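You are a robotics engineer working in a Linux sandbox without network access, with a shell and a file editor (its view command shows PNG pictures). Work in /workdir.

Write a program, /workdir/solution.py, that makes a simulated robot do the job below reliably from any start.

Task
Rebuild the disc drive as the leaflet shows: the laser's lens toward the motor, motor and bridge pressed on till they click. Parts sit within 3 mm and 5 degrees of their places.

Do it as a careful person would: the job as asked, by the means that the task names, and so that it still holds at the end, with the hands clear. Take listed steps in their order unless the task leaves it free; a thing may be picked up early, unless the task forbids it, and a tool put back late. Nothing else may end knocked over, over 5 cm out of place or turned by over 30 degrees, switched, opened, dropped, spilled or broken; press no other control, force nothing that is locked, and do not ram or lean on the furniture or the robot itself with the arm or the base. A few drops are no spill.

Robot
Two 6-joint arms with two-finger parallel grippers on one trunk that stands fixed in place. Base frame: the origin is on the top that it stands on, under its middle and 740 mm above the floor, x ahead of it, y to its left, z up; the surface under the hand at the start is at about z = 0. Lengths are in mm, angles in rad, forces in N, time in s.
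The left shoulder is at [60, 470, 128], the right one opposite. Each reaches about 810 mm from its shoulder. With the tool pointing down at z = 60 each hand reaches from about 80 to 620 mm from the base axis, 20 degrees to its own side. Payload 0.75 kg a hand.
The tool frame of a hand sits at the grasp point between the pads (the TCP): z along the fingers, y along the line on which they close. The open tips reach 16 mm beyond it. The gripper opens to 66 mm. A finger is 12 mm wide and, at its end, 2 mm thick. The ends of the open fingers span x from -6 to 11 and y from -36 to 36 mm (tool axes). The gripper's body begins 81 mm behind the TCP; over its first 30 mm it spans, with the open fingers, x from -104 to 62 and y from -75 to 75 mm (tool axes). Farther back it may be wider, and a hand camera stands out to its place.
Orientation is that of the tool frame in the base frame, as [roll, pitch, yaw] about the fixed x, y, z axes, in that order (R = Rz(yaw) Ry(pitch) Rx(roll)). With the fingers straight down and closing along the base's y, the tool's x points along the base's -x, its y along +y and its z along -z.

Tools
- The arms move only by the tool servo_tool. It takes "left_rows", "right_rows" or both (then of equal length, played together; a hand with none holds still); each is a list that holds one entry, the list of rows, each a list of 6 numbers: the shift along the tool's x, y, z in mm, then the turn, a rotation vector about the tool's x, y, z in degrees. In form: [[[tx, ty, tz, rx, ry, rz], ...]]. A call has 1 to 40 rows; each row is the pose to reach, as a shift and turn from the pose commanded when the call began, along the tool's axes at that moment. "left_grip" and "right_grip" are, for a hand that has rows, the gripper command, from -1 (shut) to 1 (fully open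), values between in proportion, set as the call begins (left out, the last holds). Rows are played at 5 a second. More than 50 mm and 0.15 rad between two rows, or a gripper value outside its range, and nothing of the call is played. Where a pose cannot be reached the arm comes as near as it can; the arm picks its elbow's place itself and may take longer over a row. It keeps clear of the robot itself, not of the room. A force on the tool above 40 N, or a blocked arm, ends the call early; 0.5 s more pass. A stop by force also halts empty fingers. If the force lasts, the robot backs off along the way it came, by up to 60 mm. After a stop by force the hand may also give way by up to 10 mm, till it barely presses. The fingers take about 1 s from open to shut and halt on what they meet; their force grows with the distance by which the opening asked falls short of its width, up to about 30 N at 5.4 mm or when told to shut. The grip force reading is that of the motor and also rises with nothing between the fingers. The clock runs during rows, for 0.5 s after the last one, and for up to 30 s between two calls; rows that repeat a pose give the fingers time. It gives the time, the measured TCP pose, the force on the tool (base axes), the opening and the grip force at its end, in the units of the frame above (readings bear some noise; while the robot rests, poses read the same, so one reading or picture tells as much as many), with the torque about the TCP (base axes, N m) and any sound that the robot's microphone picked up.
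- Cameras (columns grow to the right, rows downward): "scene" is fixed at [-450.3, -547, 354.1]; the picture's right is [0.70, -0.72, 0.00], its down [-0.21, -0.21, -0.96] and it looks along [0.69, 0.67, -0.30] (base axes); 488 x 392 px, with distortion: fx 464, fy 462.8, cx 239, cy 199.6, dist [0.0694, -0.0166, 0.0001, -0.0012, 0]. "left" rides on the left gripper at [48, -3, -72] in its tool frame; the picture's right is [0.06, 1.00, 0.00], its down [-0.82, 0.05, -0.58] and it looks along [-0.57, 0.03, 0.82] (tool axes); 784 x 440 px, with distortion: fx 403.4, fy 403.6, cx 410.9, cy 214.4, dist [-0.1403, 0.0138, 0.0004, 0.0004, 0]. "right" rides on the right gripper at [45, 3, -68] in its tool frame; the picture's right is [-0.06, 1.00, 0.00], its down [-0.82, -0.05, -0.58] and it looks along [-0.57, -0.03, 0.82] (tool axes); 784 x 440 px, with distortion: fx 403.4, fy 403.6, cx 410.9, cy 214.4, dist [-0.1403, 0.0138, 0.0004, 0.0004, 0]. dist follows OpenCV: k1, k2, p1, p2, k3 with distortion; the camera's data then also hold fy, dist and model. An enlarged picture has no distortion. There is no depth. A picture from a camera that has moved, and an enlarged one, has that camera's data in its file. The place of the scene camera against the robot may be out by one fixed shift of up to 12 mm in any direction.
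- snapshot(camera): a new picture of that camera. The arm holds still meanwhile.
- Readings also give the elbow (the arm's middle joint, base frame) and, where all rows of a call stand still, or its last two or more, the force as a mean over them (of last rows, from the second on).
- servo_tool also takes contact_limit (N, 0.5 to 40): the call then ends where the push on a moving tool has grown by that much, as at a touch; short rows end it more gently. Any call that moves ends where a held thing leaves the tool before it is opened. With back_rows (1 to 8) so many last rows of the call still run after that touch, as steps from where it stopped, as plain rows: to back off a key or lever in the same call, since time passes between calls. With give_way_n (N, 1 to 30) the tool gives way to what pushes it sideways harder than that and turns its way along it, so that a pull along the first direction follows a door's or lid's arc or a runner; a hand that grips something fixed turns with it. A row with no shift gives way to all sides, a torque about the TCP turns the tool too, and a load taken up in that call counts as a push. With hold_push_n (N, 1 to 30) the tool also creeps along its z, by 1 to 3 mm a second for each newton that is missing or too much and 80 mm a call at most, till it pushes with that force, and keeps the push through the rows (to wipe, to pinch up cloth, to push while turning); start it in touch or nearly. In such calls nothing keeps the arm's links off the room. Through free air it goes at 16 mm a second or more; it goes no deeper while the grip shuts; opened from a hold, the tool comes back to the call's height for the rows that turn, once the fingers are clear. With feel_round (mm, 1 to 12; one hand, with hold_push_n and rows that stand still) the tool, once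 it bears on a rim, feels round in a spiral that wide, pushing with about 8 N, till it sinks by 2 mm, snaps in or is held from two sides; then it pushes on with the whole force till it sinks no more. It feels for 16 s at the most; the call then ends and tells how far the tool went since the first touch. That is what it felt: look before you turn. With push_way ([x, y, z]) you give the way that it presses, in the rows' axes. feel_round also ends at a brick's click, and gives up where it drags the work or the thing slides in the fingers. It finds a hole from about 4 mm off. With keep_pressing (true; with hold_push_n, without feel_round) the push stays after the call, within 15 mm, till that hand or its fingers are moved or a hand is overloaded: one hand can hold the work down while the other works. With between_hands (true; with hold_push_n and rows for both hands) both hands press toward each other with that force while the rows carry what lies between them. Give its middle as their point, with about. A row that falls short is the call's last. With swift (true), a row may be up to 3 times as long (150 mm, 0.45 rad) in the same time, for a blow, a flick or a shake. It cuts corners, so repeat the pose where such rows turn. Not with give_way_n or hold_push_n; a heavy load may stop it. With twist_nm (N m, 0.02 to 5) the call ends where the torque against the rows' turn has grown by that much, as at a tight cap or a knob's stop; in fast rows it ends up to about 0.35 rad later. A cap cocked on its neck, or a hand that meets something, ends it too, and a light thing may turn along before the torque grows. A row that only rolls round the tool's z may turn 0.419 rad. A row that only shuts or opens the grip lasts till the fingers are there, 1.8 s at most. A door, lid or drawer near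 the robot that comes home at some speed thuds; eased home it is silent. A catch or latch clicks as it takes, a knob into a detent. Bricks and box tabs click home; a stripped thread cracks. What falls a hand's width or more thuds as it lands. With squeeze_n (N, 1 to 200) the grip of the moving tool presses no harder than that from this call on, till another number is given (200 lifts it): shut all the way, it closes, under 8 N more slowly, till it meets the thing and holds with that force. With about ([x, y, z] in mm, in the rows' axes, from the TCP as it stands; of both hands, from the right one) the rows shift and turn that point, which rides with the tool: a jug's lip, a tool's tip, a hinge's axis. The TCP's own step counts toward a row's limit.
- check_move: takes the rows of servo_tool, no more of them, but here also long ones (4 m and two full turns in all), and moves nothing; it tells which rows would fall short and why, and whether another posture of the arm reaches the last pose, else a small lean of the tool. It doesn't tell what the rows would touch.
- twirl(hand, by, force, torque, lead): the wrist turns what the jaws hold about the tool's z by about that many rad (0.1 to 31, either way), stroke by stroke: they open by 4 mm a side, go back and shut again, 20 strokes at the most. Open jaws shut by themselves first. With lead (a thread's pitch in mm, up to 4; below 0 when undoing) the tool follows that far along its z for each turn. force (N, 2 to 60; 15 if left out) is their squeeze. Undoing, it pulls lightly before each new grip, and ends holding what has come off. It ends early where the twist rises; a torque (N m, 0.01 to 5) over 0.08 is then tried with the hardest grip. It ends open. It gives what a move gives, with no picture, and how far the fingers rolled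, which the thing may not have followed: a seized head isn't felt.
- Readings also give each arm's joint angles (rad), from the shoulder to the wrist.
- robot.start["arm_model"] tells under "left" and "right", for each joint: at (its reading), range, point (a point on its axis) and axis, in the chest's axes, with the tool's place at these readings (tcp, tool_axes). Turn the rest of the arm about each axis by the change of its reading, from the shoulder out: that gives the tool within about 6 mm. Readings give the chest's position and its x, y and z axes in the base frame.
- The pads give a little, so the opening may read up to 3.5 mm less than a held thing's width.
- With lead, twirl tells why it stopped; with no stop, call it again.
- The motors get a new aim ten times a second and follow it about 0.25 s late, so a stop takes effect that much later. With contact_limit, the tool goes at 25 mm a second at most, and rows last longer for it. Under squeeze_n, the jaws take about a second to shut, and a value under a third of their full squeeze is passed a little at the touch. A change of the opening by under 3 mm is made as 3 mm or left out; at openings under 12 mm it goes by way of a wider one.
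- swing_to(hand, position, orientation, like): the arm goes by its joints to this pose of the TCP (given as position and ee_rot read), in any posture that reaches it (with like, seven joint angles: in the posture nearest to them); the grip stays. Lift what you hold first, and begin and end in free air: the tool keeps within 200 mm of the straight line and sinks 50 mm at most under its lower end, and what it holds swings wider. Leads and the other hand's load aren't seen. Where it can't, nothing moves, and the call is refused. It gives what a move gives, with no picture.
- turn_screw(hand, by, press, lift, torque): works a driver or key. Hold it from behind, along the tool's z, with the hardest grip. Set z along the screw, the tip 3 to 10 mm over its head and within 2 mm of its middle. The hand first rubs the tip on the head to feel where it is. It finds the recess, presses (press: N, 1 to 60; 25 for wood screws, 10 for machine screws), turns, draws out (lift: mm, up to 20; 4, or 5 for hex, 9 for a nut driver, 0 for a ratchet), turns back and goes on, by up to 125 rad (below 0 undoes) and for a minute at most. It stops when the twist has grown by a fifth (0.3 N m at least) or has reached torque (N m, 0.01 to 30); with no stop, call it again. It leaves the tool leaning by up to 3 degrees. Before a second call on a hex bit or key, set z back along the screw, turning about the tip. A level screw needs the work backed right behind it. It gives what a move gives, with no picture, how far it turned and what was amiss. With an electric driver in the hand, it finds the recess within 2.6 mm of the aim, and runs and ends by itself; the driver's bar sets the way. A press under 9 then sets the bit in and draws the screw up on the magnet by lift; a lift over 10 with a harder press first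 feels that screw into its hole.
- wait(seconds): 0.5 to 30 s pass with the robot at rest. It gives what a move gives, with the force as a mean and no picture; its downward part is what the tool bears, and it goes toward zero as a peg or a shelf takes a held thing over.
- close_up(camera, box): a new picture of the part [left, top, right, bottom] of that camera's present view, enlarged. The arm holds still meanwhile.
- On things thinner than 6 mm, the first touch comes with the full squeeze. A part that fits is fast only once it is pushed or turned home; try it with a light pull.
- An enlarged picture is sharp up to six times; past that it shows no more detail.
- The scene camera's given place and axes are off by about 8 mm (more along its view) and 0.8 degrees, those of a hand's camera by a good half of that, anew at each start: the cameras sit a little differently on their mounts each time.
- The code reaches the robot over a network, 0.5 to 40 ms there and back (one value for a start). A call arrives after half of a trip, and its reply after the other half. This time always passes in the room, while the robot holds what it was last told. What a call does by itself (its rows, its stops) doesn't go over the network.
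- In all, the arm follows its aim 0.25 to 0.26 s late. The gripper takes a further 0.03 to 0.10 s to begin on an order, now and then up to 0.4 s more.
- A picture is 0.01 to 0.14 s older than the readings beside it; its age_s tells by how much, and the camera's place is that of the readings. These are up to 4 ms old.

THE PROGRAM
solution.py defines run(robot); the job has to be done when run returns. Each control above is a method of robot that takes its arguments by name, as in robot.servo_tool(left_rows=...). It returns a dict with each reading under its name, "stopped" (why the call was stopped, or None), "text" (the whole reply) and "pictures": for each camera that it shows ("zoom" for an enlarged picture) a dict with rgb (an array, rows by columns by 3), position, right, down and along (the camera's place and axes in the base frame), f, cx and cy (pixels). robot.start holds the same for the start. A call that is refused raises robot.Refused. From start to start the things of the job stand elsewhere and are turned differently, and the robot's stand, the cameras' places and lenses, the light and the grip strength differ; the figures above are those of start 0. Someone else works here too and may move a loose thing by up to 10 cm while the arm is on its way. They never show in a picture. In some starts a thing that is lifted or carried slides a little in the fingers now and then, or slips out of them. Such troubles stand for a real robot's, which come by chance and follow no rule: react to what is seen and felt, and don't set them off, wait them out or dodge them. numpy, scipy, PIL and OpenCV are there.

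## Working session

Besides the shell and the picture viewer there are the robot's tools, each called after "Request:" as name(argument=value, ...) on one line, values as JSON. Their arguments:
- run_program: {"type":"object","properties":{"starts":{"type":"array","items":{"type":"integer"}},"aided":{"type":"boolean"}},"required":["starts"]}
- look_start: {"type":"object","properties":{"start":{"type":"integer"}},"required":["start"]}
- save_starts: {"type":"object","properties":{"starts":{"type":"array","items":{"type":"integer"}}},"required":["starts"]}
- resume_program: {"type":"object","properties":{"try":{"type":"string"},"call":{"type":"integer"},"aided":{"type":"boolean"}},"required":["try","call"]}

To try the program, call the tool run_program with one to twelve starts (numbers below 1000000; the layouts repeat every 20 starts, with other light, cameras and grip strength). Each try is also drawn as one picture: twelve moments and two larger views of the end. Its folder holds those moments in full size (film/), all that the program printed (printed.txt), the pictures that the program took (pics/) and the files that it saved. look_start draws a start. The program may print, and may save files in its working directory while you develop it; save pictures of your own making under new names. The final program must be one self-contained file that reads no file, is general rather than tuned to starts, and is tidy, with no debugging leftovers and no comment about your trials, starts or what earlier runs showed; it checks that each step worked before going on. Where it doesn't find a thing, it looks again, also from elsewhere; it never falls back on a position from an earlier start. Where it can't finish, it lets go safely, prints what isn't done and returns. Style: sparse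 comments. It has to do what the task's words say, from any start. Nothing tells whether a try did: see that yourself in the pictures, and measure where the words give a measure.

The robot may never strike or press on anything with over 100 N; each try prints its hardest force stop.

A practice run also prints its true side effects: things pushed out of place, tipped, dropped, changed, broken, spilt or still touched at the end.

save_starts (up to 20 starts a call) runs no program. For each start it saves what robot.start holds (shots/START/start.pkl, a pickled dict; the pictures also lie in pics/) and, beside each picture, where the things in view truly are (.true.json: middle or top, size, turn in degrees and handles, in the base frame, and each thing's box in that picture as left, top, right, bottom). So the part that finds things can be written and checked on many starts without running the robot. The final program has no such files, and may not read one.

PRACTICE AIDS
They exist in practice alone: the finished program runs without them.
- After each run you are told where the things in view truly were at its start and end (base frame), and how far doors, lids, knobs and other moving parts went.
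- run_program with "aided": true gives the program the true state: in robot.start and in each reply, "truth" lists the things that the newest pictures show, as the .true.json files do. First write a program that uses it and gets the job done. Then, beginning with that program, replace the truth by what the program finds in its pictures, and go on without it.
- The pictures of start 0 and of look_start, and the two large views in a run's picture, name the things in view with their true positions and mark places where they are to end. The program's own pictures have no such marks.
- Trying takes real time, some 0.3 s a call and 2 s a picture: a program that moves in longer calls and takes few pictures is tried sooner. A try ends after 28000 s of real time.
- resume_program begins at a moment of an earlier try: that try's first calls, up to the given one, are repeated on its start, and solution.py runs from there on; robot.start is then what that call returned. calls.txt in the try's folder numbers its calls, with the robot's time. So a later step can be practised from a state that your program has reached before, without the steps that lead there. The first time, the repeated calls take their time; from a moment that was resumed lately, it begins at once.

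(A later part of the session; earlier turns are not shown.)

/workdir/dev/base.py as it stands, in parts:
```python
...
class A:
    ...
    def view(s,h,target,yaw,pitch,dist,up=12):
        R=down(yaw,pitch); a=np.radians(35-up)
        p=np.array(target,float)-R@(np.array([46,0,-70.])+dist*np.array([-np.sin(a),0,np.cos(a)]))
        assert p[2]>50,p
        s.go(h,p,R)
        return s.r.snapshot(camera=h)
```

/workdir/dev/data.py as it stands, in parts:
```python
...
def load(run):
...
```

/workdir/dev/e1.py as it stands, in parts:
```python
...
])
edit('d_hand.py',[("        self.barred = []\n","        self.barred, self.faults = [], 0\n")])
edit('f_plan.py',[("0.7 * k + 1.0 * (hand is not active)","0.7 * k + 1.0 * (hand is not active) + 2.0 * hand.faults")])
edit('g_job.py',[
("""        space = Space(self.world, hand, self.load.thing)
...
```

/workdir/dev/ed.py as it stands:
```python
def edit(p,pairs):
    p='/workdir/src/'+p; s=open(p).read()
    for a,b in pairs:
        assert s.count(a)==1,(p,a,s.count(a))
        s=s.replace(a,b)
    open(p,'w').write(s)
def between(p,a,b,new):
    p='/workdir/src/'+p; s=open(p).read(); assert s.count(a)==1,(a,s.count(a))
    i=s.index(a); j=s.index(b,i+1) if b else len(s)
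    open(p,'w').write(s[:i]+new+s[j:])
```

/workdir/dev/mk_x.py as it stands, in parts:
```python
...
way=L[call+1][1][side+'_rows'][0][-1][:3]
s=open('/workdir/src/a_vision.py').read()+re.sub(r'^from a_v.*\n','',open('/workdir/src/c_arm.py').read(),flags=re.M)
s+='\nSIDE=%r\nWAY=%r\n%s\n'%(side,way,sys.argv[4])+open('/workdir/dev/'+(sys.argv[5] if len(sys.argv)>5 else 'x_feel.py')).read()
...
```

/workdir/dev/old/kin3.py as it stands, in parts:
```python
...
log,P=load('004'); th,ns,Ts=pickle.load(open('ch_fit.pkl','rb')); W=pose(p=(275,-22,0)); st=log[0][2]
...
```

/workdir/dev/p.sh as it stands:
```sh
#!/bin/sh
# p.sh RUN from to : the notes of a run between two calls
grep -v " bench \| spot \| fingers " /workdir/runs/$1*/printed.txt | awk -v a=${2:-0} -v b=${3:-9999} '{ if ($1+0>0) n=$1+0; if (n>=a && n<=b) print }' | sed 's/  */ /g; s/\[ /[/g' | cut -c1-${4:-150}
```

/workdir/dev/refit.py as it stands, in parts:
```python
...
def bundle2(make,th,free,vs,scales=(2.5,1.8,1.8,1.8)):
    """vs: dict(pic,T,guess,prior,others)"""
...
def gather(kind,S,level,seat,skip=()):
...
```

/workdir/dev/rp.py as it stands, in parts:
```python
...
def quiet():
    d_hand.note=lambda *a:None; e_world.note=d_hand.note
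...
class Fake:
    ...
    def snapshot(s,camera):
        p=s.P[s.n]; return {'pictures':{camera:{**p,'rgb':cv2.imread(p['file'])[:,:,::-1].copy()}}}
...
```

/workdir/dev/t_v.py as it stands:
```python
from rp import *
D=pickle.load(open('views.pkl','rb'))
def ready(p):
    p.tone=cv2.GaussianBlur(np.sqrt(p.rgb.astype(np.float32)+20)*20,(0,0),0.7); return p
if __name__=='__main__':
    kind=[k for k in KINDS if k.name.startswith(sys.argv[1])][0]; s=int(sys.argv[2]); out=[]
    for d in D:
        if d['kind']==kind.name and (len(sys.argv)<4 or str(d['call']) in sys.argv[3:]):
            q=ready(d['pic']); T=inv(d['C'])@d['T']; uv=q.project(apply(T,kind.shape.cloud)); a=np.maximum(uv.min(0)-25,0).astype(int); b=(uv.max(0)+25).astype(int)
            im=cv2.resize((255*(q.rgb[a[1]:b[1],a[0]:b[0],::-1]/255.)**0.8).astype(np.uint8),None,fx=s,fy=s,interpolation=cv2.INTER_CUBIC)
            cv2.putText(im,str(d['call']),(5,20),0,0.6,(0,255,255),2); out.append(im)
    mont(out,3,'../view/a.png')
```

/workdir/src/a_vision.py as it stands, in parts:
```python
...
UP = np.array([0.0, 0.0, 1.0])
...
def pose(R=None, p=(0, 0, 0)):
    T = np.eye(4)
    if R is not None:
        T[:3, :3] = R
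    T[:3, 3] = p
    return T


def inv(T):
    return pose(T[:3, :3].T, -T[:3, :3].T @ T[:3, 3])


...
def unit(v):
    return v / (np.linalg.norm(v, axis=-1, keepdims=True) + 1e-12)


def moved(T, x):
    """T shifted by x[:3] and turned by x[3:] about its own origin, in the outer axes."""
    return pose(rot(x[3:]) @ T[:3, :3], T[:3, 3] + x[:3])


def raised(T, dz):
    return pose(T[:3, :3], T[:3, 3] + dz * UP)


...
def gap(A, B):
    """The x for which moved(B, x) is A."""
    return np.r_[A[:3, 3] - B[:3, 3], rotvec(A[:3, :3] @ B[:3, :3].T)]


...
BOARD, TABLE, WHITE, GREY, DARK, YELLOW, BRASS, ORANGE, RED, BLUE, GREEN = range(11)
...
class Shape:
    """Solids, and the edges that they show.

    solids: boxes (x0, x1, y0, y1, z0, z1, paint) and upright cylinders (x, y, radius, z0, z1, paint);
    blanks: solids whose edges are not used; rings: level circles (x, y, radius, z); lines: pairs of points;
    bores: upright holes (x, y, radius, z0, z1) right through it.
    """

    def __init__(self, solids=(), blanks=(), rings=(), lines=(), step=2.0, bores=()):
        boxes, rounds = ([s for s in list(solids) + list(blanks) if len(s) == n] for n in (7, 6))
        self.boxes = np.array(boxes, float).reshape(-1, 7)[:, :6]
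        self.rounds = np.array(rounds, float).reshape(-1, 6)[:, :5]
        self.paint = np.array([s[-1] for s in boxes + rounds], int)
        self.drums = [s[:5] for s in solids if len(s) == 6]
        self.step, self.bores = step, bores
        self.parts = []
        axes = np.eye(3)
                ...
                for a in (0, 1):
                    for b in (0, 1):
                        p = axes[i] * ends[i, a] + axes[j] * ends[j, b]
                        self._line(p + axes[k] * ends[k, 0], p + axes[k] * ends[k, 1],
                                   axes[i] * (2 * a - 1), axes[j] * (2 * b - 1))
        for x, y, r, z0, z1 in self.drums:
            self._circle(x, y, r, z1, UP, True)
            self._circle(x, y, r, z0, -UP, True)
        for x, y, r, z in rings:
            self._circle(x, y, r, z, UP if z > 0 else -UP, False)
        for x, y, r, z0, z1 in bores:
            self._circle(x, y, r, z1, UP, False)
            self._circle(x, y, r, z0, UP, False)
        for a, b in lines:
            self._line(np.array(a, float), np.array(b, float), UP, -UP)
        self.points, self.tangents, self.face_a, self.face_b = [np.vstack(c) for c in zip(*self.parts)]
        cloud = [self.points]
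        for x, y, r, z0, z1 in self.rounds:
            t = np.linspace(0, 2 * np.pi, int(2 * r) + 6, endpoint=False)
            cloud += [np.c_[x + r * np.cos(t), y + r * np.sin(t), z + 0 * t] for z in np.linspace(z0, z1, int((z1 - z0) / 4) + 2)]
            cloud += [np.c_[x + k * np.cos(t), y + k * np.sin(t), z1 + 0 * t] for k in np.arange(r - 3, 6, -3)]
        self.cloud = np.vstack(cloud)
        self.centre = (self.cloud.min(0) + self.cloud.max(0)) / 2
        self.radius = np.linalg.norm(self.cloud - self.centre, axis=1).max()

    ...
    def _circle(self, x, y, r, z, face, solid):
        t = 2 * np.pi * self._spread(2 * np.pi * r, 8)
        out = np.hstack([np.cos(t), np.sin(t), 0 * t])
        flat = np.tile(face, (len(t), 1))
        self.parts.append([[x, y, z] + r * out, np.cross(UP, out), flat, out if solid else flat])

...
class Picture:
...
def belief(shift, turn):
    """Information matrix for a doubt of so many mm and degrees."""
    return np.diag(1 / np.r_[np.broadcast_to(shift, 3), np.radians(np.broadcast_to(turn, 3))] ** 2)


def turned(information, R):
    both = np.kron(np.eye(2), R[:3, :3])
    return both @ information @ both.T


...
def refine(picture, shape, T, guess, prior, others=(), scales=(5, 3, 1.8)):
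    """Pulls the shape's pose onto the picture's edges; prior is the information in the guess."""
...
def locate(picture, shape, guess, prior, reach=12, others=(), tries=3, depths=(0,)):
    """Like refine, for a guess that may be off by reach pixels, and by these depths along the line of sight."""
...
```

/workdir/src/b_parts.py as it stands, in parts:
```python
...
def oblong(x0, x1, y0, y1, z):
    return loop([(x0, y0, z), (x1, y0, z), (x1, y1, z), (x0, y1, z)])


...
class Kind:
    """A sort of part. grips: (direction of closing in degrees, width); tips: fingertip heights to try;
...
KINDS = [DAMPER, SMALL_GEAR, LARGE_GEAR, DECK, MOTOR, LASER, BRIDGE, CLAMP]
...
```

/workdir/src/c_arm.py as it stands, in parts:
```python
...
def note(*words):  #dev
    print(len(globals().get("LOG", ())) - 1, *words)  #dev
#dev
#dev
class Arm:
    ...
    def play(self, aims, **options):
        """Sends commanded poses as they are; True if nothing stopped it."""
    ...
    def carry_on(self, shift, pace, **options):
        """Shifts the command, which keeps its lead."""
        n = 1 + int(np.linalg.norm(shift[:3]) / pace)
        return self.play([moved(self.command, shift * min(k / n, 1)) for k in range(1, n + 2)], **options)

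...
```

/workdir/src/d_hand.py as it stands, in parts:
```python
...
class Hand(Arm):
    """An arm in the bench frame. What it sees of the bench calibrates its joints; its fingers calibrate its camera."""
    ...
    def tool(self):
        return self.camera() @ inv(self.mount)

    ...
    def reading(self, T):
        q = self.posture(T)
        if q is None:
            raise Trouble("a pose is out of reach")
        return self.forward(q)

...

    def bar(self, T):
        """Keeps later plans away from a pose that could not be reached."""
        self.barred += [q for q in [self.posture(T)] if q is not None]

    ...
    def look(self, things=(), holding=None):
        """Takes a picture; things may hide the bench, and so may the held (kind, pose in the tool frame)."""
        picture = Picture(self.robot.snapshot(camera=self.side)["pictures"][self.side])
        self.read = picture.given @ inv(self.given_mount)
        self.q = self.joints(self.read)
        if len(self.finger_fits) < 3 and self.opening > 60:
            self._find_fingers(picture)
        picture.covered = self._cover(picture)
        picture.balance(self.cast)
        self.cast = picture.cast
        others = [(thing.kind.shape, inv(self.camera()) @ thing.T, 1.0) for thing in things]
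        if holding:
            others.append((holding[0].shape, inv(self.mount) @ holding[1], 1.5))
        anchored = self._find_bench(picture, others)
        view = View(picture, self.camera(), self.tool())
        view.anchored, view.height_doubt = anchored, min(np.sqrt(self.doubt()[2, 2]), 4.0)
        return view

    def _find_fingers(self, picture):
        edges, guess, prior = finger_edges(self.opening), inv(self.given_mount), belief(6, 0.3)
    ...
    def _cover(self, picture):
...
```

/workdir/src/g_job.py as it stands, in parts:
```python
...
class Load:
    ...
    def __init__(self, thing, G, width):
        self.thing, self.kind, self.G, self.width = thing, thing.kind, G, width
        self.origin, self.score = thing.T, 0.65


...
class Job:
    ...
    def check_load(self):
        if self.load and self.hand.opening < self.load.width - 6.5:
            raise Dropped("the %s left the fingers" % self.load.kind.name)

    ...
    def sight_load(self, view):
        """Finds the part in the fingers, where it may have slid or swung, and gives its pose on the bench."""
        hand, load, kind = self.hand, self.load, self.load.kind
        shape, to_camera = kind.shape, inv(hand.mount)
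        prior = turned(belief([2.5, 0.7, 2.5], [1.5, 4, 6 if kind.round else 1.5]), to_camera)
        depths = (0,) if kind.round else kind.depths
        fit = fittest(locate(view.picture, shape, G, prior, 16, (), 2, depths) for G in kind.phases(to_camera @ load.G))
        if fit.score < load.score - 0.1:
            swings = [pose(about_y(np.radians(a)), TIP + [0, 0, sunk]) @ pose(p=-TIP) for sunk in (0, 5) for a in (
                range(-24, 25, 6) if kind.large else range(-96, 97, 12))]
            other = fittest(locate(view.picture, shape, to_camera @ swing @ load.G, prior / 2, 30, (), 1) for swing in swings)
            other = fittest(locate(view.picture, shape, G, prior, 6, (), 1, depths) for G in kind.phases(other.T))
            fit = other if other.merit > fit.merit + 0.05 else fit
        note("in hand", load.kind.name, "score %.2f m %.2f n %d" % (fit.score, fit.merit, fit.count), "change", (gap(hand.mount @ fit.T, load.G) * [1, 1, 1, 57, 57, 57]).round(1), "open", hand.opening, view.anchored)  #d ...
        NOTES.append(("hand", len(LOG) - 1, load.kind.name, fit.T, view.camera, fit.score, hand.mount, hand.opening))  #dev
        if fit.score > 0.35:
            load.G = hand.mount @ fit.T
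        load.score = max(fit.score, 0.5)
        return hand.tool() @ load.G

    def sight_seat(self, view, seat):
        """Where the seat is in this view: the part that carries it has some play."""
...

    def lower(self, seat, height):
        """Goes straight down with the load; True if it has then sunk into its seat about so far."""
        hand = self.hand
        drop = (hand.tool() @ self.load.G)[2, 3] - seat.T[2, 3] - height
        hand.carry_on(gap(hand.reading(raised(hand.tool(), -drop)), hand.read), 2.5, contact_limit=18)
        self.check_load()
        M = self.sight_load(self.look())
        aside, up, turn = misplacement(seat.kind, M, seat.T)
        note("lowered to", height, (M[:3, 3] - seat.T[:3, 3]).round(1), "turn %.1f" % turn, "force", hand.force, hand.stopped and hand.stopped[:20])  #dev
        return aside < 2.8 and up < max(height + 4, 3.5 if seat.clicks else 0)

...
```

View /workdir/view/a.png

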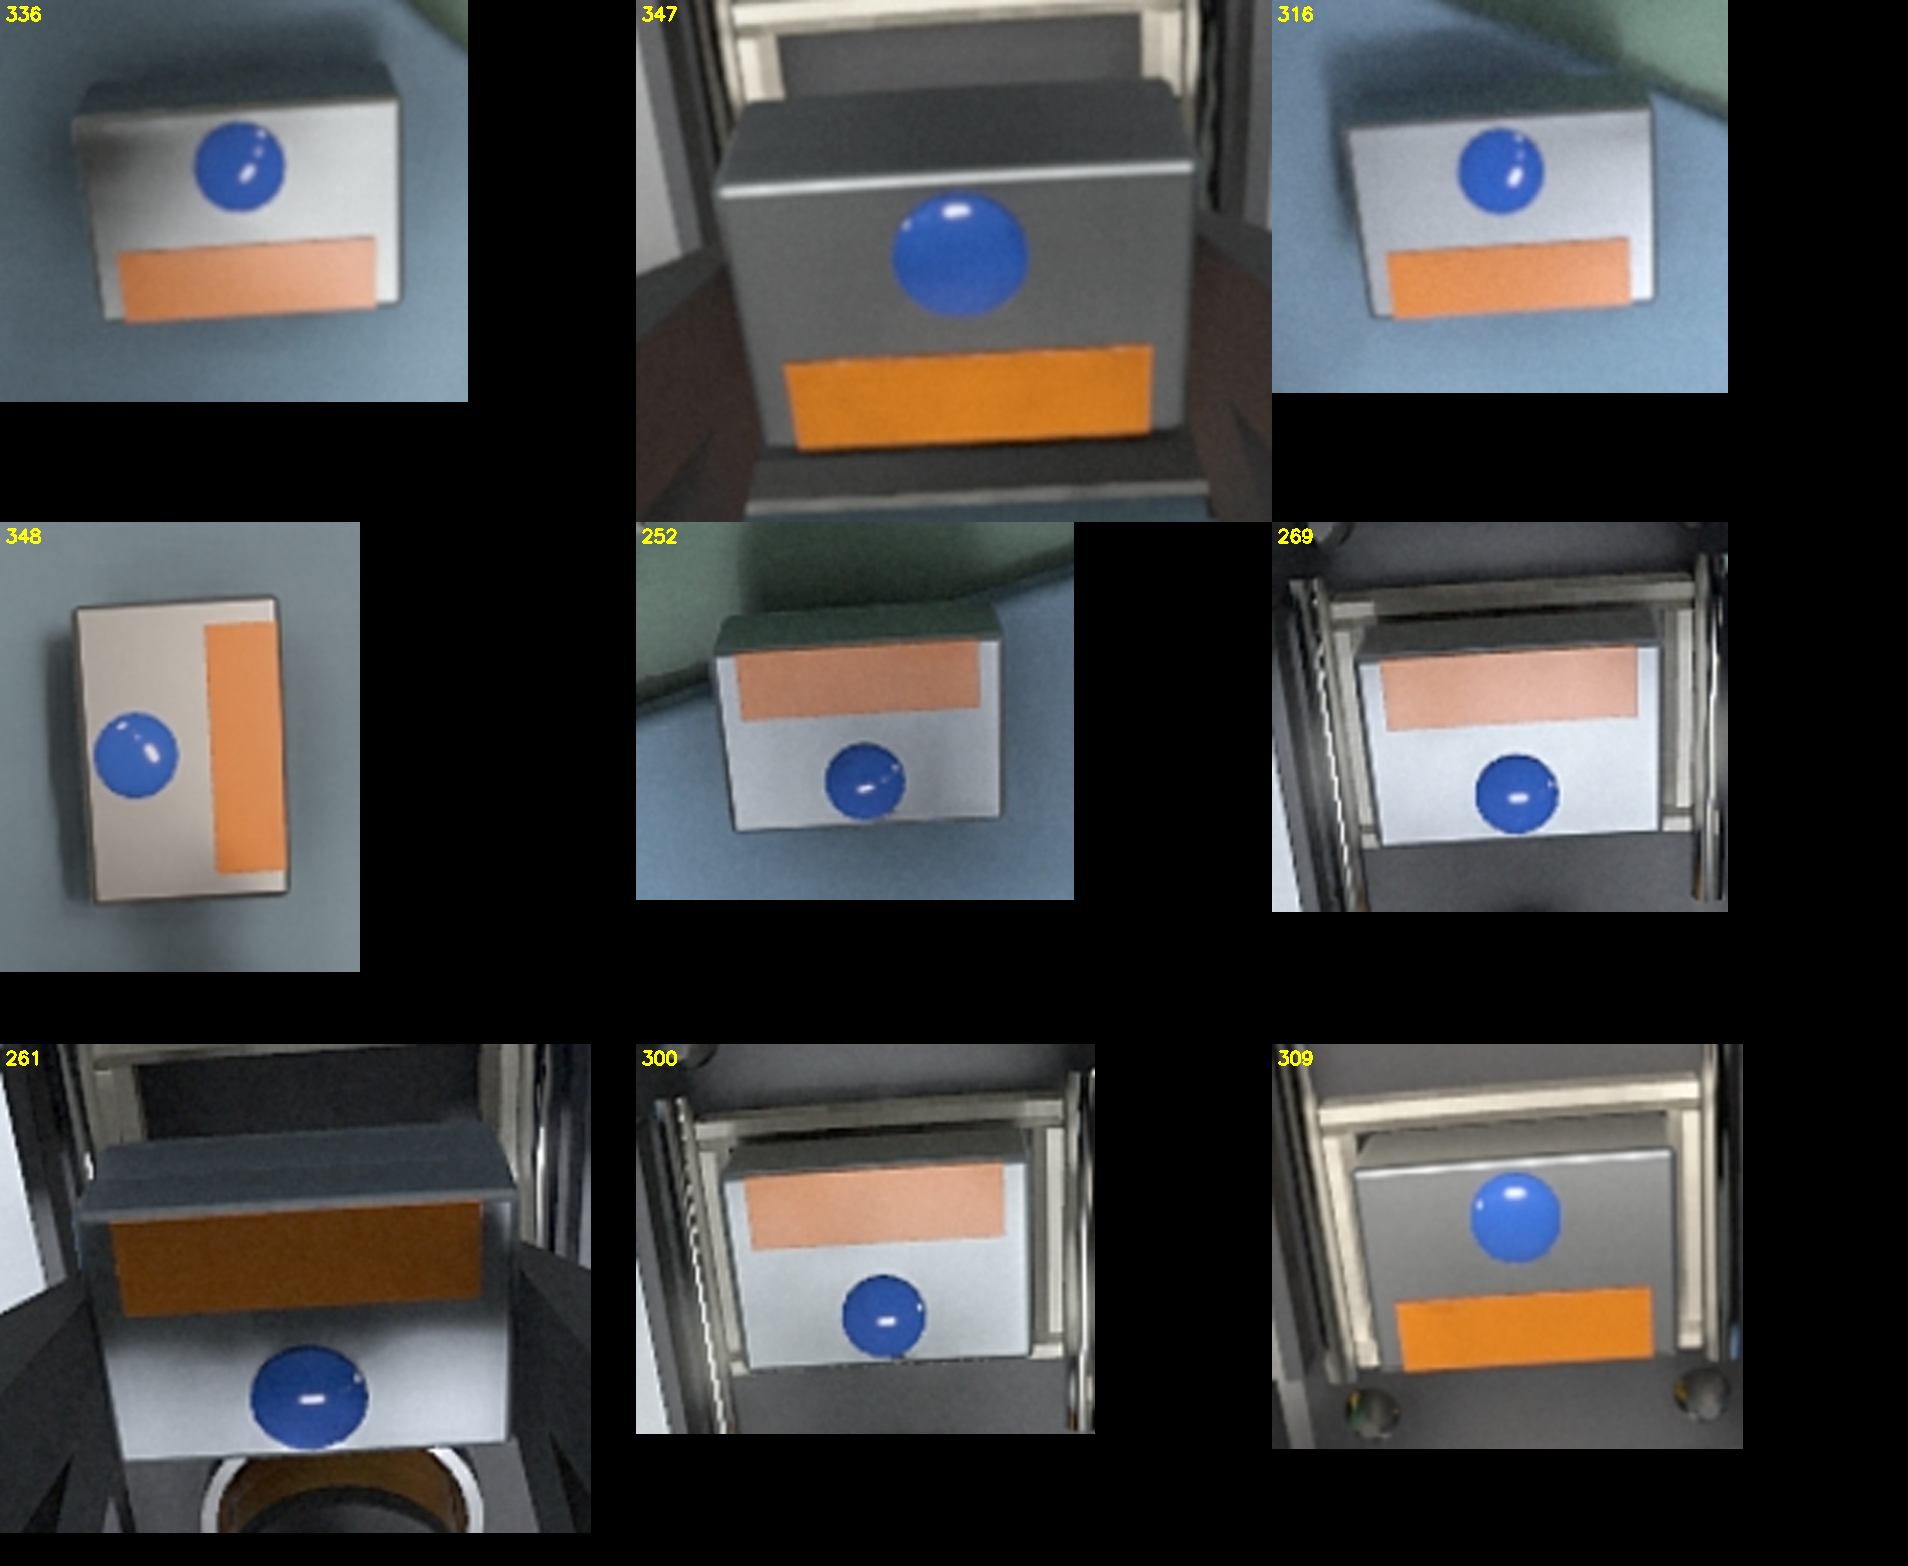

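```bash
cd /workdir/dev; python3 - <<'EOF'
from ed import *
edit('a_vision.py',[
("""    bores: upright holes (x, y, radius, z0, z1) right through it.
""","""    bores: upright holes (x, y, radius, z0, z1) right through it; stress: how much more the rings and lines count.
"""),
("step=2.0, bores=()):","step=2.0, bores=(), stress=1):"),
("""        for x, y, r, z in rings:
            self._circle(x, y, r, z, UP if z > 0 else -UP, False)
        for x, y, r, z0, z1 in bores:
            self._circle(x, y, r, z1, UP, False)
            self._circle(x, y, r, z0, UP, False)
        for a, b in lines:
""","""        for x, y, r, z0, z1 in bores:
            self._circle(x, y, r, z1, UP, False)
            self._circle(x, y, r, z0, UP, False)
        self.step /= stress
        for x, y, r, z in rings:
            self._circle(x, y, r, z, UP if z > 0 else -UP, False)
        for a, b in lines:
"""),
])
EOF
cat > t_las.py <<'EOF'
import sys; sys.argv=[sys.argv[0],'none']
from refit import *
D[:]=[d for d in D if d['kind']=='laser block' and not(d['run'].endswith('108') and d['call'] in(435,439,511,515,550,554,583,587,615)) and not (d['run'].endswith('104') and 290<d['call']<300) and not (d['run'].endswith('127') and d['call'] in (273,282))]
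pickle.dump(D,open('views.pkl','wb'))
def make(t,step=2.4,stress=5):
    globals().update(t)
    return Shape([(-L,L,-W,W,z0,h,GREY)],[(a0,a1,-ay,ay,h,h+.1,ORANGE),(lx,0,4.4,h,h+.1,BLUE)],[(lx,0,lr,lz)],oblong(a0,a1,-ay,ay,az),step,stress=stress)
th=dict(L=10.82,W=15.85,h=14.8,z0=0.0,a0=2.95,a1=10.66,ay=13.15,az=15.3,lx=-5.1,lr=4.58,lz=15.5)
for d in D:
    if d['how']=='inspect':
        ray=d['T'][:3,3]+15*UP-d['C'][:3,3]; d['T'][:3,3]+=ray*(8-d['T'][2,3])/ray[2]
vs=gather(LASER,make(th),8,(25,22,DECK_LEVEL+3.75)); th=bundle2(make,th,[k for k in th if k not in('z0',)],vs)
pickle.dump((th,[(v['run'],v['call'],v['Tc']) for v in vs]),open('las.pkl','wb'))
EOF
python3 t_las.py
```

```text
015_start100 336 inspect score 0.80 [ -61.94 -316.02    7.88] tilt 0.1
015_start100 356 inspect score 0.91 [ -31.47 -191.89    8.35] tilt 0.0
015_start100 360 inspect score 0.91 [ -31.36 -192.09    8.27] tilt 0.1
015_start100 381 verify score 0.87 [24.91 21.67 27.21] tilt 0.6
015_start100 347 hand score 0.89 [24.3  21.24 49.4 ] tilt 2.9
015_start103 316 inspect score 0.84 [  95.09 -326.37    7.88] tilt 0.1
015_start103 334 verify score 0.84 [24.62 21.9  26.99] tilt 0.5
015_start103 326 hand score 0.91 [22.86 21.69 44.59] tilt 0.8
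015_start104 253 inspect score 0.82 [ -10.6  -294.15    8.09] tilt 0.1
015_start104 314 verify score 0.78 [25.06 22.08 27.46] tilt 0.2
015_start104 263 hand score 0.94 [25.   21.04 43.19] tilt 1.0
015_start106 333 inspect score 0.95 [ -66.87 -281.54    8.07] tilt 0.0
015_start106 353 verify score 0.88 [24.85 21.07 27.38] tilt 0.8
015_start106 344 hand score 0.94 [27.21 19.8  43.49] tilt 1.6
015_start108 296 inspect score 0.91 [ 102.35 -321.39    7.8 ] tilt 0.0
015_start108 344 inspect score 0.94 [ -28.97 -206.      7.95] tilt 0.1
015_start108 348 inspect score 0.89 [ -28.58 -205.79    7.92] tilt 0.0
015_start108 406 inspect score 0.89 [ -30.16 -209.06    7.76] tilt 0.0
015_start108 410 inspect score 0.89 [ -30.3  -209.23    7.9 ] tilt 0.0
015_start108 619 inspect score 0.88 [ -29.91 -209.82    7.92] tilt 0.0
015_start108 648 verify score 0.92 [25.13 23.23 26.74] tilt 0.3
015_start108 306 hand score 0.89 [21.77 23.33 47.09] tilt 0.5
015_start109 275 inspect score 0.84 [ 107.19 -280.82    8.22] tilt 0.3
015_start109 317 verify score 0.87 [25.47 21.75 26.21] tilt 0.9
015_start109 285 hand score 0.88 [27.2  19.07 42.61] tilt 2.4
015_start111 252 inspect score 0.88 [ 144.4  -228.4     7.95] tilt 0.3
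015_start111 269 verify score 0.88 [26.07 22.52 26.63] tilt 0.9
015_start111 261 hand score 0.88 [25.25 22.24 47.87] tilt 1.2
015_start112 315 inspect score 0.86 [  67.44 -264.66    8.42] tilt 0.1
015_start112 334 verify score 0.88 [23.96 22.16 26.6 ] tilt 0.6
015_start112 325 hand score 0.94 [25.18 21.08 43.61] tilt 1.0
015_start113 412 inspect score 0.89 [ -51.35 -329.97    8.13] tilt 0.1
015_start113 442 verify score 0.93 [25.19 21.98 26.61] tilt 0.4
015_start113 421 hand score 0.82 [23.98 19.8  47.01] tilt 0.6
015_start114 300 verify score 0.85 [25.59 22.09 26.24] tilt 0.3
015_start114 282 hand score 0.87 [25.59 23.8  43.46] tilt 1.5
015_start127 286 inspect score 0.92 [ -28.86 -187.49    7.94] tilt 0.0
015_start127 290 inspect score 0.95 [ -28.43 -187.99    8.03] tilt 0.0
015_start127 309 verify score 0.90 [25.2  21.91 27.04] tilt 0.2
L=10.66(0.02), W=15.84(0.03), h=15.70(0.14), a0=3.00(0.02), a1=10.65(0.03), ay=13.08(0.02), az=15.84(0.13), lx=-4.97(0.02), lr=4.51(0.01), lz=16.07(0.14)
```

```bash
cd /workdir/dev; cat > t_las2.py <<'EOF'
import sys; sys.argv=[sys.argv[0],'none']
from refit import *
th,ref=pickle.load(open('las.pkl','rb'))
def make(t,step=2.4,stress=5):
    globals().update(t)
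    return Shape([(-L,L,-W,W,z0,h,GREY)],[(a0,a1,-ay,ay,h,h+.1,ORANGE),(lx,0,4.4,h,h+.1,BLUE)],[(lx,0,lr,lz)],oblong(a0,a1,-ay,ay,az),step,stress=stress)
ref={(r,c):T for r,c,T in ref}
rng=np.random.default_rng(0)
for name,S in (('old',LASER.shape),('s5',make(th)),('s3',make(th,1.8,3)),('s2',make(th,1.4,2)),('s8',make(th,3,8))):
    E={'inspect':[],'verify':[],'hand':[]}
    for d in D:
        if (d['run'],d['call']) not in ref: continue
        p=ready(d['pic']); T=ref[d['run'],d['call']]
        for k in range(3):
            G=moved(T,np.r_[rng.normal(0,1,3),rng.normal(0,0.02,3)])
            f=locate(p,S,G,belief(4,4),10,(),2,(0,-2,2))
            x=gap(d['C']@f.T,d['C']@T); E[d['how']].append(np.r_[x[:3],np.degrees(np.hypot(*x[3:5])),f.score])
    for k,e in E.items(): print(name,k,'mean',np.mean(e,0),'sd',np.std(e,0),'max',np.abs(e).max(0)[:4])
EOF
python3 t_las2.py
```

```text
old inspect mean [-0.16  0.2  -1.42  2.    0.83] sd [0.6  0.27 1.47 1.32 0.08] max [1.34 0.81 3.81 4.75]
old verify mean [-0.43 -0.19  0.1   2.97  0.83] sd [0.81 0.7  1.63 1.79 0.04] max [1.39 1.99 2.29 7.07]
old hand mean [-0.04 -0.09  0.03  0.97  0.83] sd [0.17 0.33 0.49 0.73 0.07] max [0.33 1.03 1.01 2.93]
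s5 inspect mean [-0.17  0.45 -0.05  2.99  0.9 ] sd [0.83 0.78 0.48 3.25 0.04] max [2.16 2.   1.78 8.96]
s5 verify mean [-0.34  0.22  0.65  1.85  0.89] sd [0.75 0.39 1.03 0.89 0.03] max [1.36 1.12 2.   3.69]
s5 hand mean [-0.03  0.04  0.08  0.23  0.9 ] sd [0.1  0.15 0.18 0.55 0.04] max [0.36 0.48 0.63 1.93]
s3 inspect mean [-0.2   0.31  0.01  3.16  0.87] sd [1.08 0.74 0.47 3.72 0.06] max [ 3.19  1.87  1.16 11.58]
s3 verify mean [-0.49  0.23  0.6   2.03  0.87] sd [0.67 0.45 1.17 0.91 0.03] max [1.45 1.03 2.18 4.48]
s3 hand mean [-0.03  0.08  0.11  0.38  0.88] sd [0.1  0.2  0.25 0.67 0.05] max [0.36 0.69 0.86 2.38]
s2 inspect mean [-0.34  0.42 -0.12  3.57  0.86] sd [1.2  0.8  0.65 4.23 0.07] max [ 3.43  2.24  2.03 12.46]
s2 verify mean [-0.54  0.2   0.58  2.18  0.86] sd [0.7  0.46 1.3  0.89 0.03] max [1.54 1.03 2.41 4.68]
s2 hand mean [-0.04  0.09  0.12  0.51  0.86] sd [0.07 0.24 0.3  0.7  0.05] max [0.26 0.79 0.99 2.58]
s8 inspect mean [-0.06  0.24  0.    2.4   0.92] sd [0.7  0.64 0.6  2.39 0.03] max [1.99 1.63 2.1  8.04]
s8 verify mean [-0.02  0.29  0.18  1.8   0.91] sd [0.73 0.4  0.99 1.14 0.03] max [1.84 1.29 1.75 5.33]
s8 hand mean [-0.01 -0.02  0.08  0.34  0.91] sd [0.1  0.13 0.14 0.42 0.03] max [0.32 0.33 0.44 1.52]
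```

```bash
cd /workdir/dev; python3 - <<'EOF'
from ed import *
between('b_parts.py','LASER = Kind(','BRIDGE = Kind(','''LASER = Kind("laser block", Shape(
    [(-10.7, 10.7, -15.85, 15.85, 0, 15.7, GREY)], [(3, 10.65, -13.08, 13.08, 15.7, 15.8, ORANGE), (-4.97, 0, 4.4, 15.7, 15.8, BLUE)],
    [(-4.97, 0, 4.51, 16.07)], oblong(3, 10.65, -13.08, 13.08, 15.85), 2.6, stress=6), 15, [(0, 22), (90, 32)], (7.5, 9.0), period=360)
''')
EOF
cat > t_seq.py <<'EOF'
from rp import *
quiet()
run=sys.argv[1]; kind=[k for k in KINDS if k.name.startswith(sys.argv[2])][0]; a,b=map(int,sys.argv[3:5])
F=Fake(run); G=None
for n in F.N:
    if n[0]=='hand' and n[2]==kind.name and a<=n[1]<=b:
        h=Hand(F,F.P[n[1]]['hand']); h.mount=n[6]; h.opening=n[7]; F.n=n[1]
        p=Picture(F.snapshot(h.side)['pictures'][h.side]); p.covered=h._cover(p)
        if G is None: G=G0=n[3]
        prior=turned(belief([2.5,.7,2.5],[1.5,4,1.5]),inv(h.mount))
        f=locate(p,kind.shape,G,prior,16,(),2,kind.depths); G=f.T
        print(n[1],'%.2f'%f.score,(gap(h.mount@G,h.mount@G0)*[1,1,1,57,57,57]).round(1),'  old',(gap(h.mount@n[3],h.mount@G0)*[1,1,1,57,57,57]).round(1))
EOF
python3 t_seq.py 015_start108 laser 306 340;  python3 t_seq.py 015_start108 laser 560 620
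```

```text
306 0.92 [ 1.8 -0.3 -1.   0.7  4.   0.2]   old [0. 0. 0. 0. 0. 0.]
309 0.88 [ 2.2 -0.3 -1.2  0.8  5.1  0.3]   old [ 0.9  0.3  0.5 -0.9  4.2 -0.2]
313 0.95 [ 2.5 -0.2 -1.3  0.1  6.   0.1]   old [ 2.3 -0.2 -1.7  0.4  5.   0.1]
316 0.94 [ 2.3 -0.2 -1.3  0.2  5.4  0.2]   old [ 2.3 -0.5 -2.   1.4  4.2  0.6]
319 0.95 [ 2.7 -0.1 -1.4 -0.1  6.4  0.1]   old [ 2.5 -0.5 -2.   1.4  5.1  0.6]
323 0.95 [ 1.9 -0.3 -1.1  0.6  4.3  0.2]   old [ 2.3 -0.8 -1.9  2.5  4.4  0.7]
325 0.92 [ 2.8 -0.1 -1.4 -0.1  6.8  0.1]   old [ 3.2 -0.6 -1.8  1.8  7.7  0.7]
327 0.95 [ 1.9 -0.4 -1.   0.9  4.3  0.3]   old [ 1.9 -0.7 -1.7  2.2  3.4  0.8]
331 0.94 [ 1.9 -0.5 -1.   1.1  4.2  0.4]   old [ 2.1 -0.9 -1.7  3.   4.1  0.9]
334 0.93 [ 1.9 -0.6 -1.1  1.6  4.1  0.6]   old [ 2.4 -1.2 -2.2  3.9  4.5  1.1]
340 0.92 [ 2.  -0.1 -0.9 -0.3  4.8  0. ]   old [ 0.  -0.3  0.4  0.9  0.9  1.1]
565 0.90 [ 0.5 -0.6 -1.8  1.9 -2.1  0.3]   old [0. 0. 0. 0. 0. 0.]
569 0.92 [ 1.1 -0.5 -1.9  1.6  0.   0.3]   old [-0.8 -0.1 -0.7  0.5 -3.8  0.1]
571 0.90 [ 1.2 -0.6 -2.   1.7  0.2  0.4]   old [ 1.9 -0.2 -2.3  0.4  2.1 -0.1]
573 0.93 [ 1.  -0.7 -1.8  2.  -0.3  0.5]   old [ 1.2 -0.5 -2.6  1.6 -0.6  0.1]
579 0.93 [ 1.6  0.  -2.  -0.4  1.7 -0.1]   old [-0.8 -0.1 -0.3  0.5 -3.2  0.6]
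599 0.92 [ 0.3 -0.3 -1.5  0.5  0.3  0.3]   old [ -2.7   0.2  -2.2  -0.9 -10.3  -0. ]
601 0.93 [ 1.4  0.2 -2.1 -1.   3.4 -0.1]   old [-1.8  0.3 -0.3 -1.1 -4.4 -0.6]
605 0.90 [ 1.3  0.3 -1.9 -1.5  3.1 -0.3]   old [ -3.    0.5  -4.1  -2.2 -14.2  -0.5]
611 0.92 [-0.3  0.  -1.2 -0.6 -1.2 -0.3]   old [-2.2  0.5  0.  -1.8 -5.6 -0.6]
```

```bash
cd /workdir; dev/p.sh 015_start104 283 300 150; echo; dev/p.sh 015_start111 66 112 150 | grep -v "in hand"; python3 - <<'EOF'
import pickle
L=pickle.load(open('/workdir/runs/015_start111/log.pkl','rb'))
for i in range(72,108):
    if L[i][0]=='check_move': print(i,L[i][2]['text'][:260])
L=pickle.load(open('/workdir/runs/015_start115/log.pkl','rb'))
for i in range(204,211): print(i,L[i][0],L[i][2].get('left_opening'),L[i][2].get('left_grasp_force'),L[i][2].get('left_position'),L[i][2].get('heard'),L[i][2].get('time_s'))
EOF
```

```text
284 in hand laser block score 0.89 m 0.88 n 226 change [0.1 0.1 -0.1 -0.4 -0. -0.1] open 30.8 True
284 base 0.84 201 [0.7 -0.3 0.3 0.4 -0.3 0.3]
284 line up [2.3 1.6 16. ] turn 0.4
286 in hand laser block score 0.85 m 0.83 n 226 change [0. -0.1 -0. 0.4 0.1 0.1] open 30.8 True
286 base 0.77 208 [0.8 -0.3 0.2 0.6 -0.2 0.4]
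286 line up [-0.2 0. 9.1] turn 0.4
288 in hand laser block score 0.83 m 0.81 n 226 change [0. 0. 0. -0.2 0.2 -0. ] open 30.8 True
288 lowered to -1.5 [-0.6 0.4 0.3] turn 0.5 force [1.4 1.1 10.1] None
291 verify laser block [25.9 25.5 29. ] yaw -1.8 tilt 9.1 q 0.62 (e 0.89 m 0.78 c 0.51) off [0.8 3.5 2. ]
292 inspect laser block [25.7 25.9 29.4] yaw -1.3 tilt 11.0 q 0.62 (e 0.91 m 0.89 c 0.52) moved [1.1 2.1 2. ]
trouble: the laser block does not sit right
292 plan left cost 6.6 seat tool [25. 21. 55.] [0.01 0.02 -1. ] [0.02 1. 0.02]
298 inspect laser block [25.5 26.6 29.6] yaw -1.2 tilt 9.5 q 0.52 (e 0.81 m 0.80 c 0.45) moved [-0. 0.9 0.2]
298 plan left cost 3.8 seat tool [26. 22. 55.] [-0.02 -0.01 -1. ] [0.02 1. -0.01]

66 line up [-2.6 -0.1 30.9] turn 0.2
70 line up [0.8 0.4 24.5] turn 0.3
73 line up [0.3 0.4 24.5] turn 0.4
75 lowered to 12.7 [0. 0.5 12.6] turn 0.7 force [-0.1 1.2 2.7] None
77 lowered to -1.5 [-0.2 0.6 -0.2] turn 0.6 force [0. 0.6 3.6] None
80 verify damper [-48.2 42.5 11.1] yaw -0.0 tilt 0.9 q 0.77 (e 0.92 m 0.93 c 0.70) off [-0.2 0.5 -0.2]
80 ===== damper t 158.2
80 plan right cost 4.2 seat tool [-231. -210. 18.] [-0.01 -0. -1. ] [0.17 -0.99 0. ]
trouble: there is no free way
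80 plan right cost 6.7 seat tool [-201. -286. 19.] [0. -0. -1.] [0.11 -0.99 0. ]
85 shaken 0.55 0.89
85 inspect damper [-1.978e+02 -2.857e+02 2.000e-01] yaw -0.0 tilt 0.8 q 0.74 (e 0.84 m 0.86 c 0.77) moved [2.6 3.2 2.7]
85 plan right cost 4.9 seat tool [-198. -283. 20.] [0. 0.01 -1. ] [-0. -1. -0.01]
88 take miss [0.8 -0.1 0.3] None [-0.4 0.6 2.4]
89 gripped 12.9 3.7
94 line up [1.3 0.7 36.3] turn 0.6
97 line up [0.1 0.3 23.9] turn 0.9
99 lowered to 12.7 [-0.5 0.1 14.1] turn 0.8 force [0.1 1.2 2.5] None
101 lowered to -1.5 [-0.6 0.3 0.5] turn 0.1 force [1.4 3.1 7.8] None
104 verify damper [47.6 2.4 11.6] yaw 0.0 tilt 0.7 q 0.77 (e 0.95 m 0.95 c 0.67) off [-0.4 0.4 0.3]
104 ===== damper t 197.6
104 plan right cost 3.6 seat tool [-231. -209. 18.] [-0.01 -0. -1. ] [-0.1 -1. 0.01]
trouble: there is no free way
104 plan right cost 5.9 seat tool [-233. -211. 18.] [-0.01 -0. -1. ] [0.81 -0.58 -0.01]
trouble: there is no free way
104 plan right cost 7.8 seat tool [-229. -210. 18.] [-0.01 -0. -1. ] [-0.77 -0.64 0.01]
110 shaken 0.6 0.65
110 inspect damper [-229.1 -208.3 2.1] yaw 179.9 tilt 0.0 q 0.68 (e 0.78 m 0.80 c 0.77) moved [2. 4. 3.4]
110 plan right cost 7.2 seat tool [-227. -207. 22.] [0. 0. -1.] [-0.87 -0.5 -0. ]
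81 every row is in reach
86 every row is in reach
91 every row is in reach
105 every row is in reach
106 every row is in reach
204 servo_tool 55.4 31.7 [227.4, 215.8, 35.0] None 345.7
205 servo_tool 55.4 32.3 [225.4, 219.1, 45.0] None 347.4
206 check_move None None None None None
207 check_move None None None None None
208 servo_tool 0.0 22.7 [279.7, 10.2, 93.4] None 351.3
209 servo_tool 63.3 0.0 [279.3, 10.4, 93.4] None 353.2
210 servo_tool 63.3 0.1 [280.0, 10.5, 131.7] None 355.1
```

```bash
cd /workdir/dev; cp -r ../src old/src_015; cat > e2.py <<'EOF'
from ed import *
edit('c_arm.py',[
("""    print(len(globals().get("LOG", ())) - 1, *words)  #dev
""","""    if "LOG" in globals(): jot(len(LOG) - 1, *words)  #dev
    else: print(*words)  #dev
"""),
])
edit('d_hand.py',[
("""        return view

    def _find_fingers""","""        if "NOTES" in globals(): NOTES.append(("view", len(LOG) - 1, self.side, view.camera, self.mount, self.opening, self.cast, anchored, view.height_doubt, [(t.kind.name, t.T, bool(t.seat), t.quality) for t in things]))  #dev
        return view

    def _find_fingers"""),
("""    def bar(self, T):""",'''    def feel(self, force, width):
        """Lets the tool down and feels round under a light push until it sinks."""
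        down = self.read[:3, :3].T @ unit(gap(self.reading(raised(self.tool(), -10)), self.read)[:3])
        self.play([self.command] * 5, hold_push_n=force, feel_round=width, push_way=down.round(4).tolist())
        note("felt", self.stopped and self.stopped[:90], self.force)  #dev
        self.command = self.read
        if not self.stopped:
            # A stop by touch makes the command known again.
            self.carry_on(np.r_[self.read[:3, :3] @ down * 30, 0, 0, 0], 2.5, contact_limit=3)
            note("synced", self.stopped and self.stopped[:60], self.force)  #dev

    def bar(self, T):'''),
])
edit('g_job.py',[
("""        self.origin, self.score = thing.T, 0.65
""","""        self.origin, self.score, self.attitude = thing.T, 0.65, G[:3, :3]
"""),
("""            fit = other if other.merit > fit.merit + 0.05 else fit
""","""            fit = other if other.merit > fit.merit + 0.05 else fit
        # A slight tilt is hard to see, so the part is taken to have kept its attitude if that fits about as well.
        kept = pose(to_camera[:3, :3] @ load.attitude, fit.T[:3, 3])
        kept = refine(view.picture, shape, fit.T, kept, turned(belief(5, [0.8, 0.8, 99 if kind.round else 0.8]), kept), (), (3, 1.8))
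        if kept.score > fit.score - 0.03:
            fit = kept
        elif fit.score > 0.35:
            load.attitude = (hand.mount @ fit.T)[:3, :3]
"""),
('''    def lower(self, seat, height):
        """Goes straight down with the load; True if it has then sunk into its seat about so far."""
        hand = self.hand
        drop = (hand.tool() @ self.load.G)[2, 3] - seat.T[2, 3] - height
        hand.carry_on(gap(hand.reading(raised(hand.tool(), -drop)), hand.read), 2.5, contact_limit=18)
        self.check_load()
''','''    def lower(self, seat, height, feeling=False):
        """Goes straight down with the load; True if it has then sunk into its seat about so far."""
        hand = self.hand
        if feeling:
            hand.feel(min(seat.kind.squeeze, 7), 2.5)
        drop = (hand.tool() @ self.load.G)[2, 3] - seat.T[2, 3] - height
        if not feeling:
            hand.carry_on(gap(hand.reading(raised(hand.tool(), -drop)), hand.read), 2.5, contact_limit=18)
        self.check_load()
'''),
])
EOF
echo; grep -n "def insert" -A20 ../src/g_job.py
```

```text
301:    def insert(self, seat, tightness):
302-        hand, unclicked = self.hand, 0
303-        hand.sounds = []
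304-        for nudge in np.array(NUDGES) * (1.0 if seat.base else 1.6):
305-            self.line_up(seat, seat.depth + 3.5, nudge, tightness)
306-            if (seat.depth < 10 or self.lower(seat, seat.depth - 8)) and self.lower(seat, -1.5):
307-                hand.stopped = None
308-                if not seat.clicks or self.press():
309-                    return
310-                unclicked += 1
311-            hand.glide([hand.reading(raised(hand.tool(), seat.T[2, 3] + seat.depth + 8 - (hand.tool() @ self.load.G)[2, 3]))], 5.0)
312-            self.check_load()
313-            if unclicked == 2:
314-                raise Trouble("the %s would not click" % seat.kind.name)
315-        raise Trouble("the %s would not go in" % seat.kind.name)
316-
317-    def release(self):
318-        hand, load = self.hand, self.load
319-        load.thing.T = hand.tool() @ load.G
320-        hand.grip(loosened(load.width), 4, squeeze_n=200)
321-        self.load = None
```

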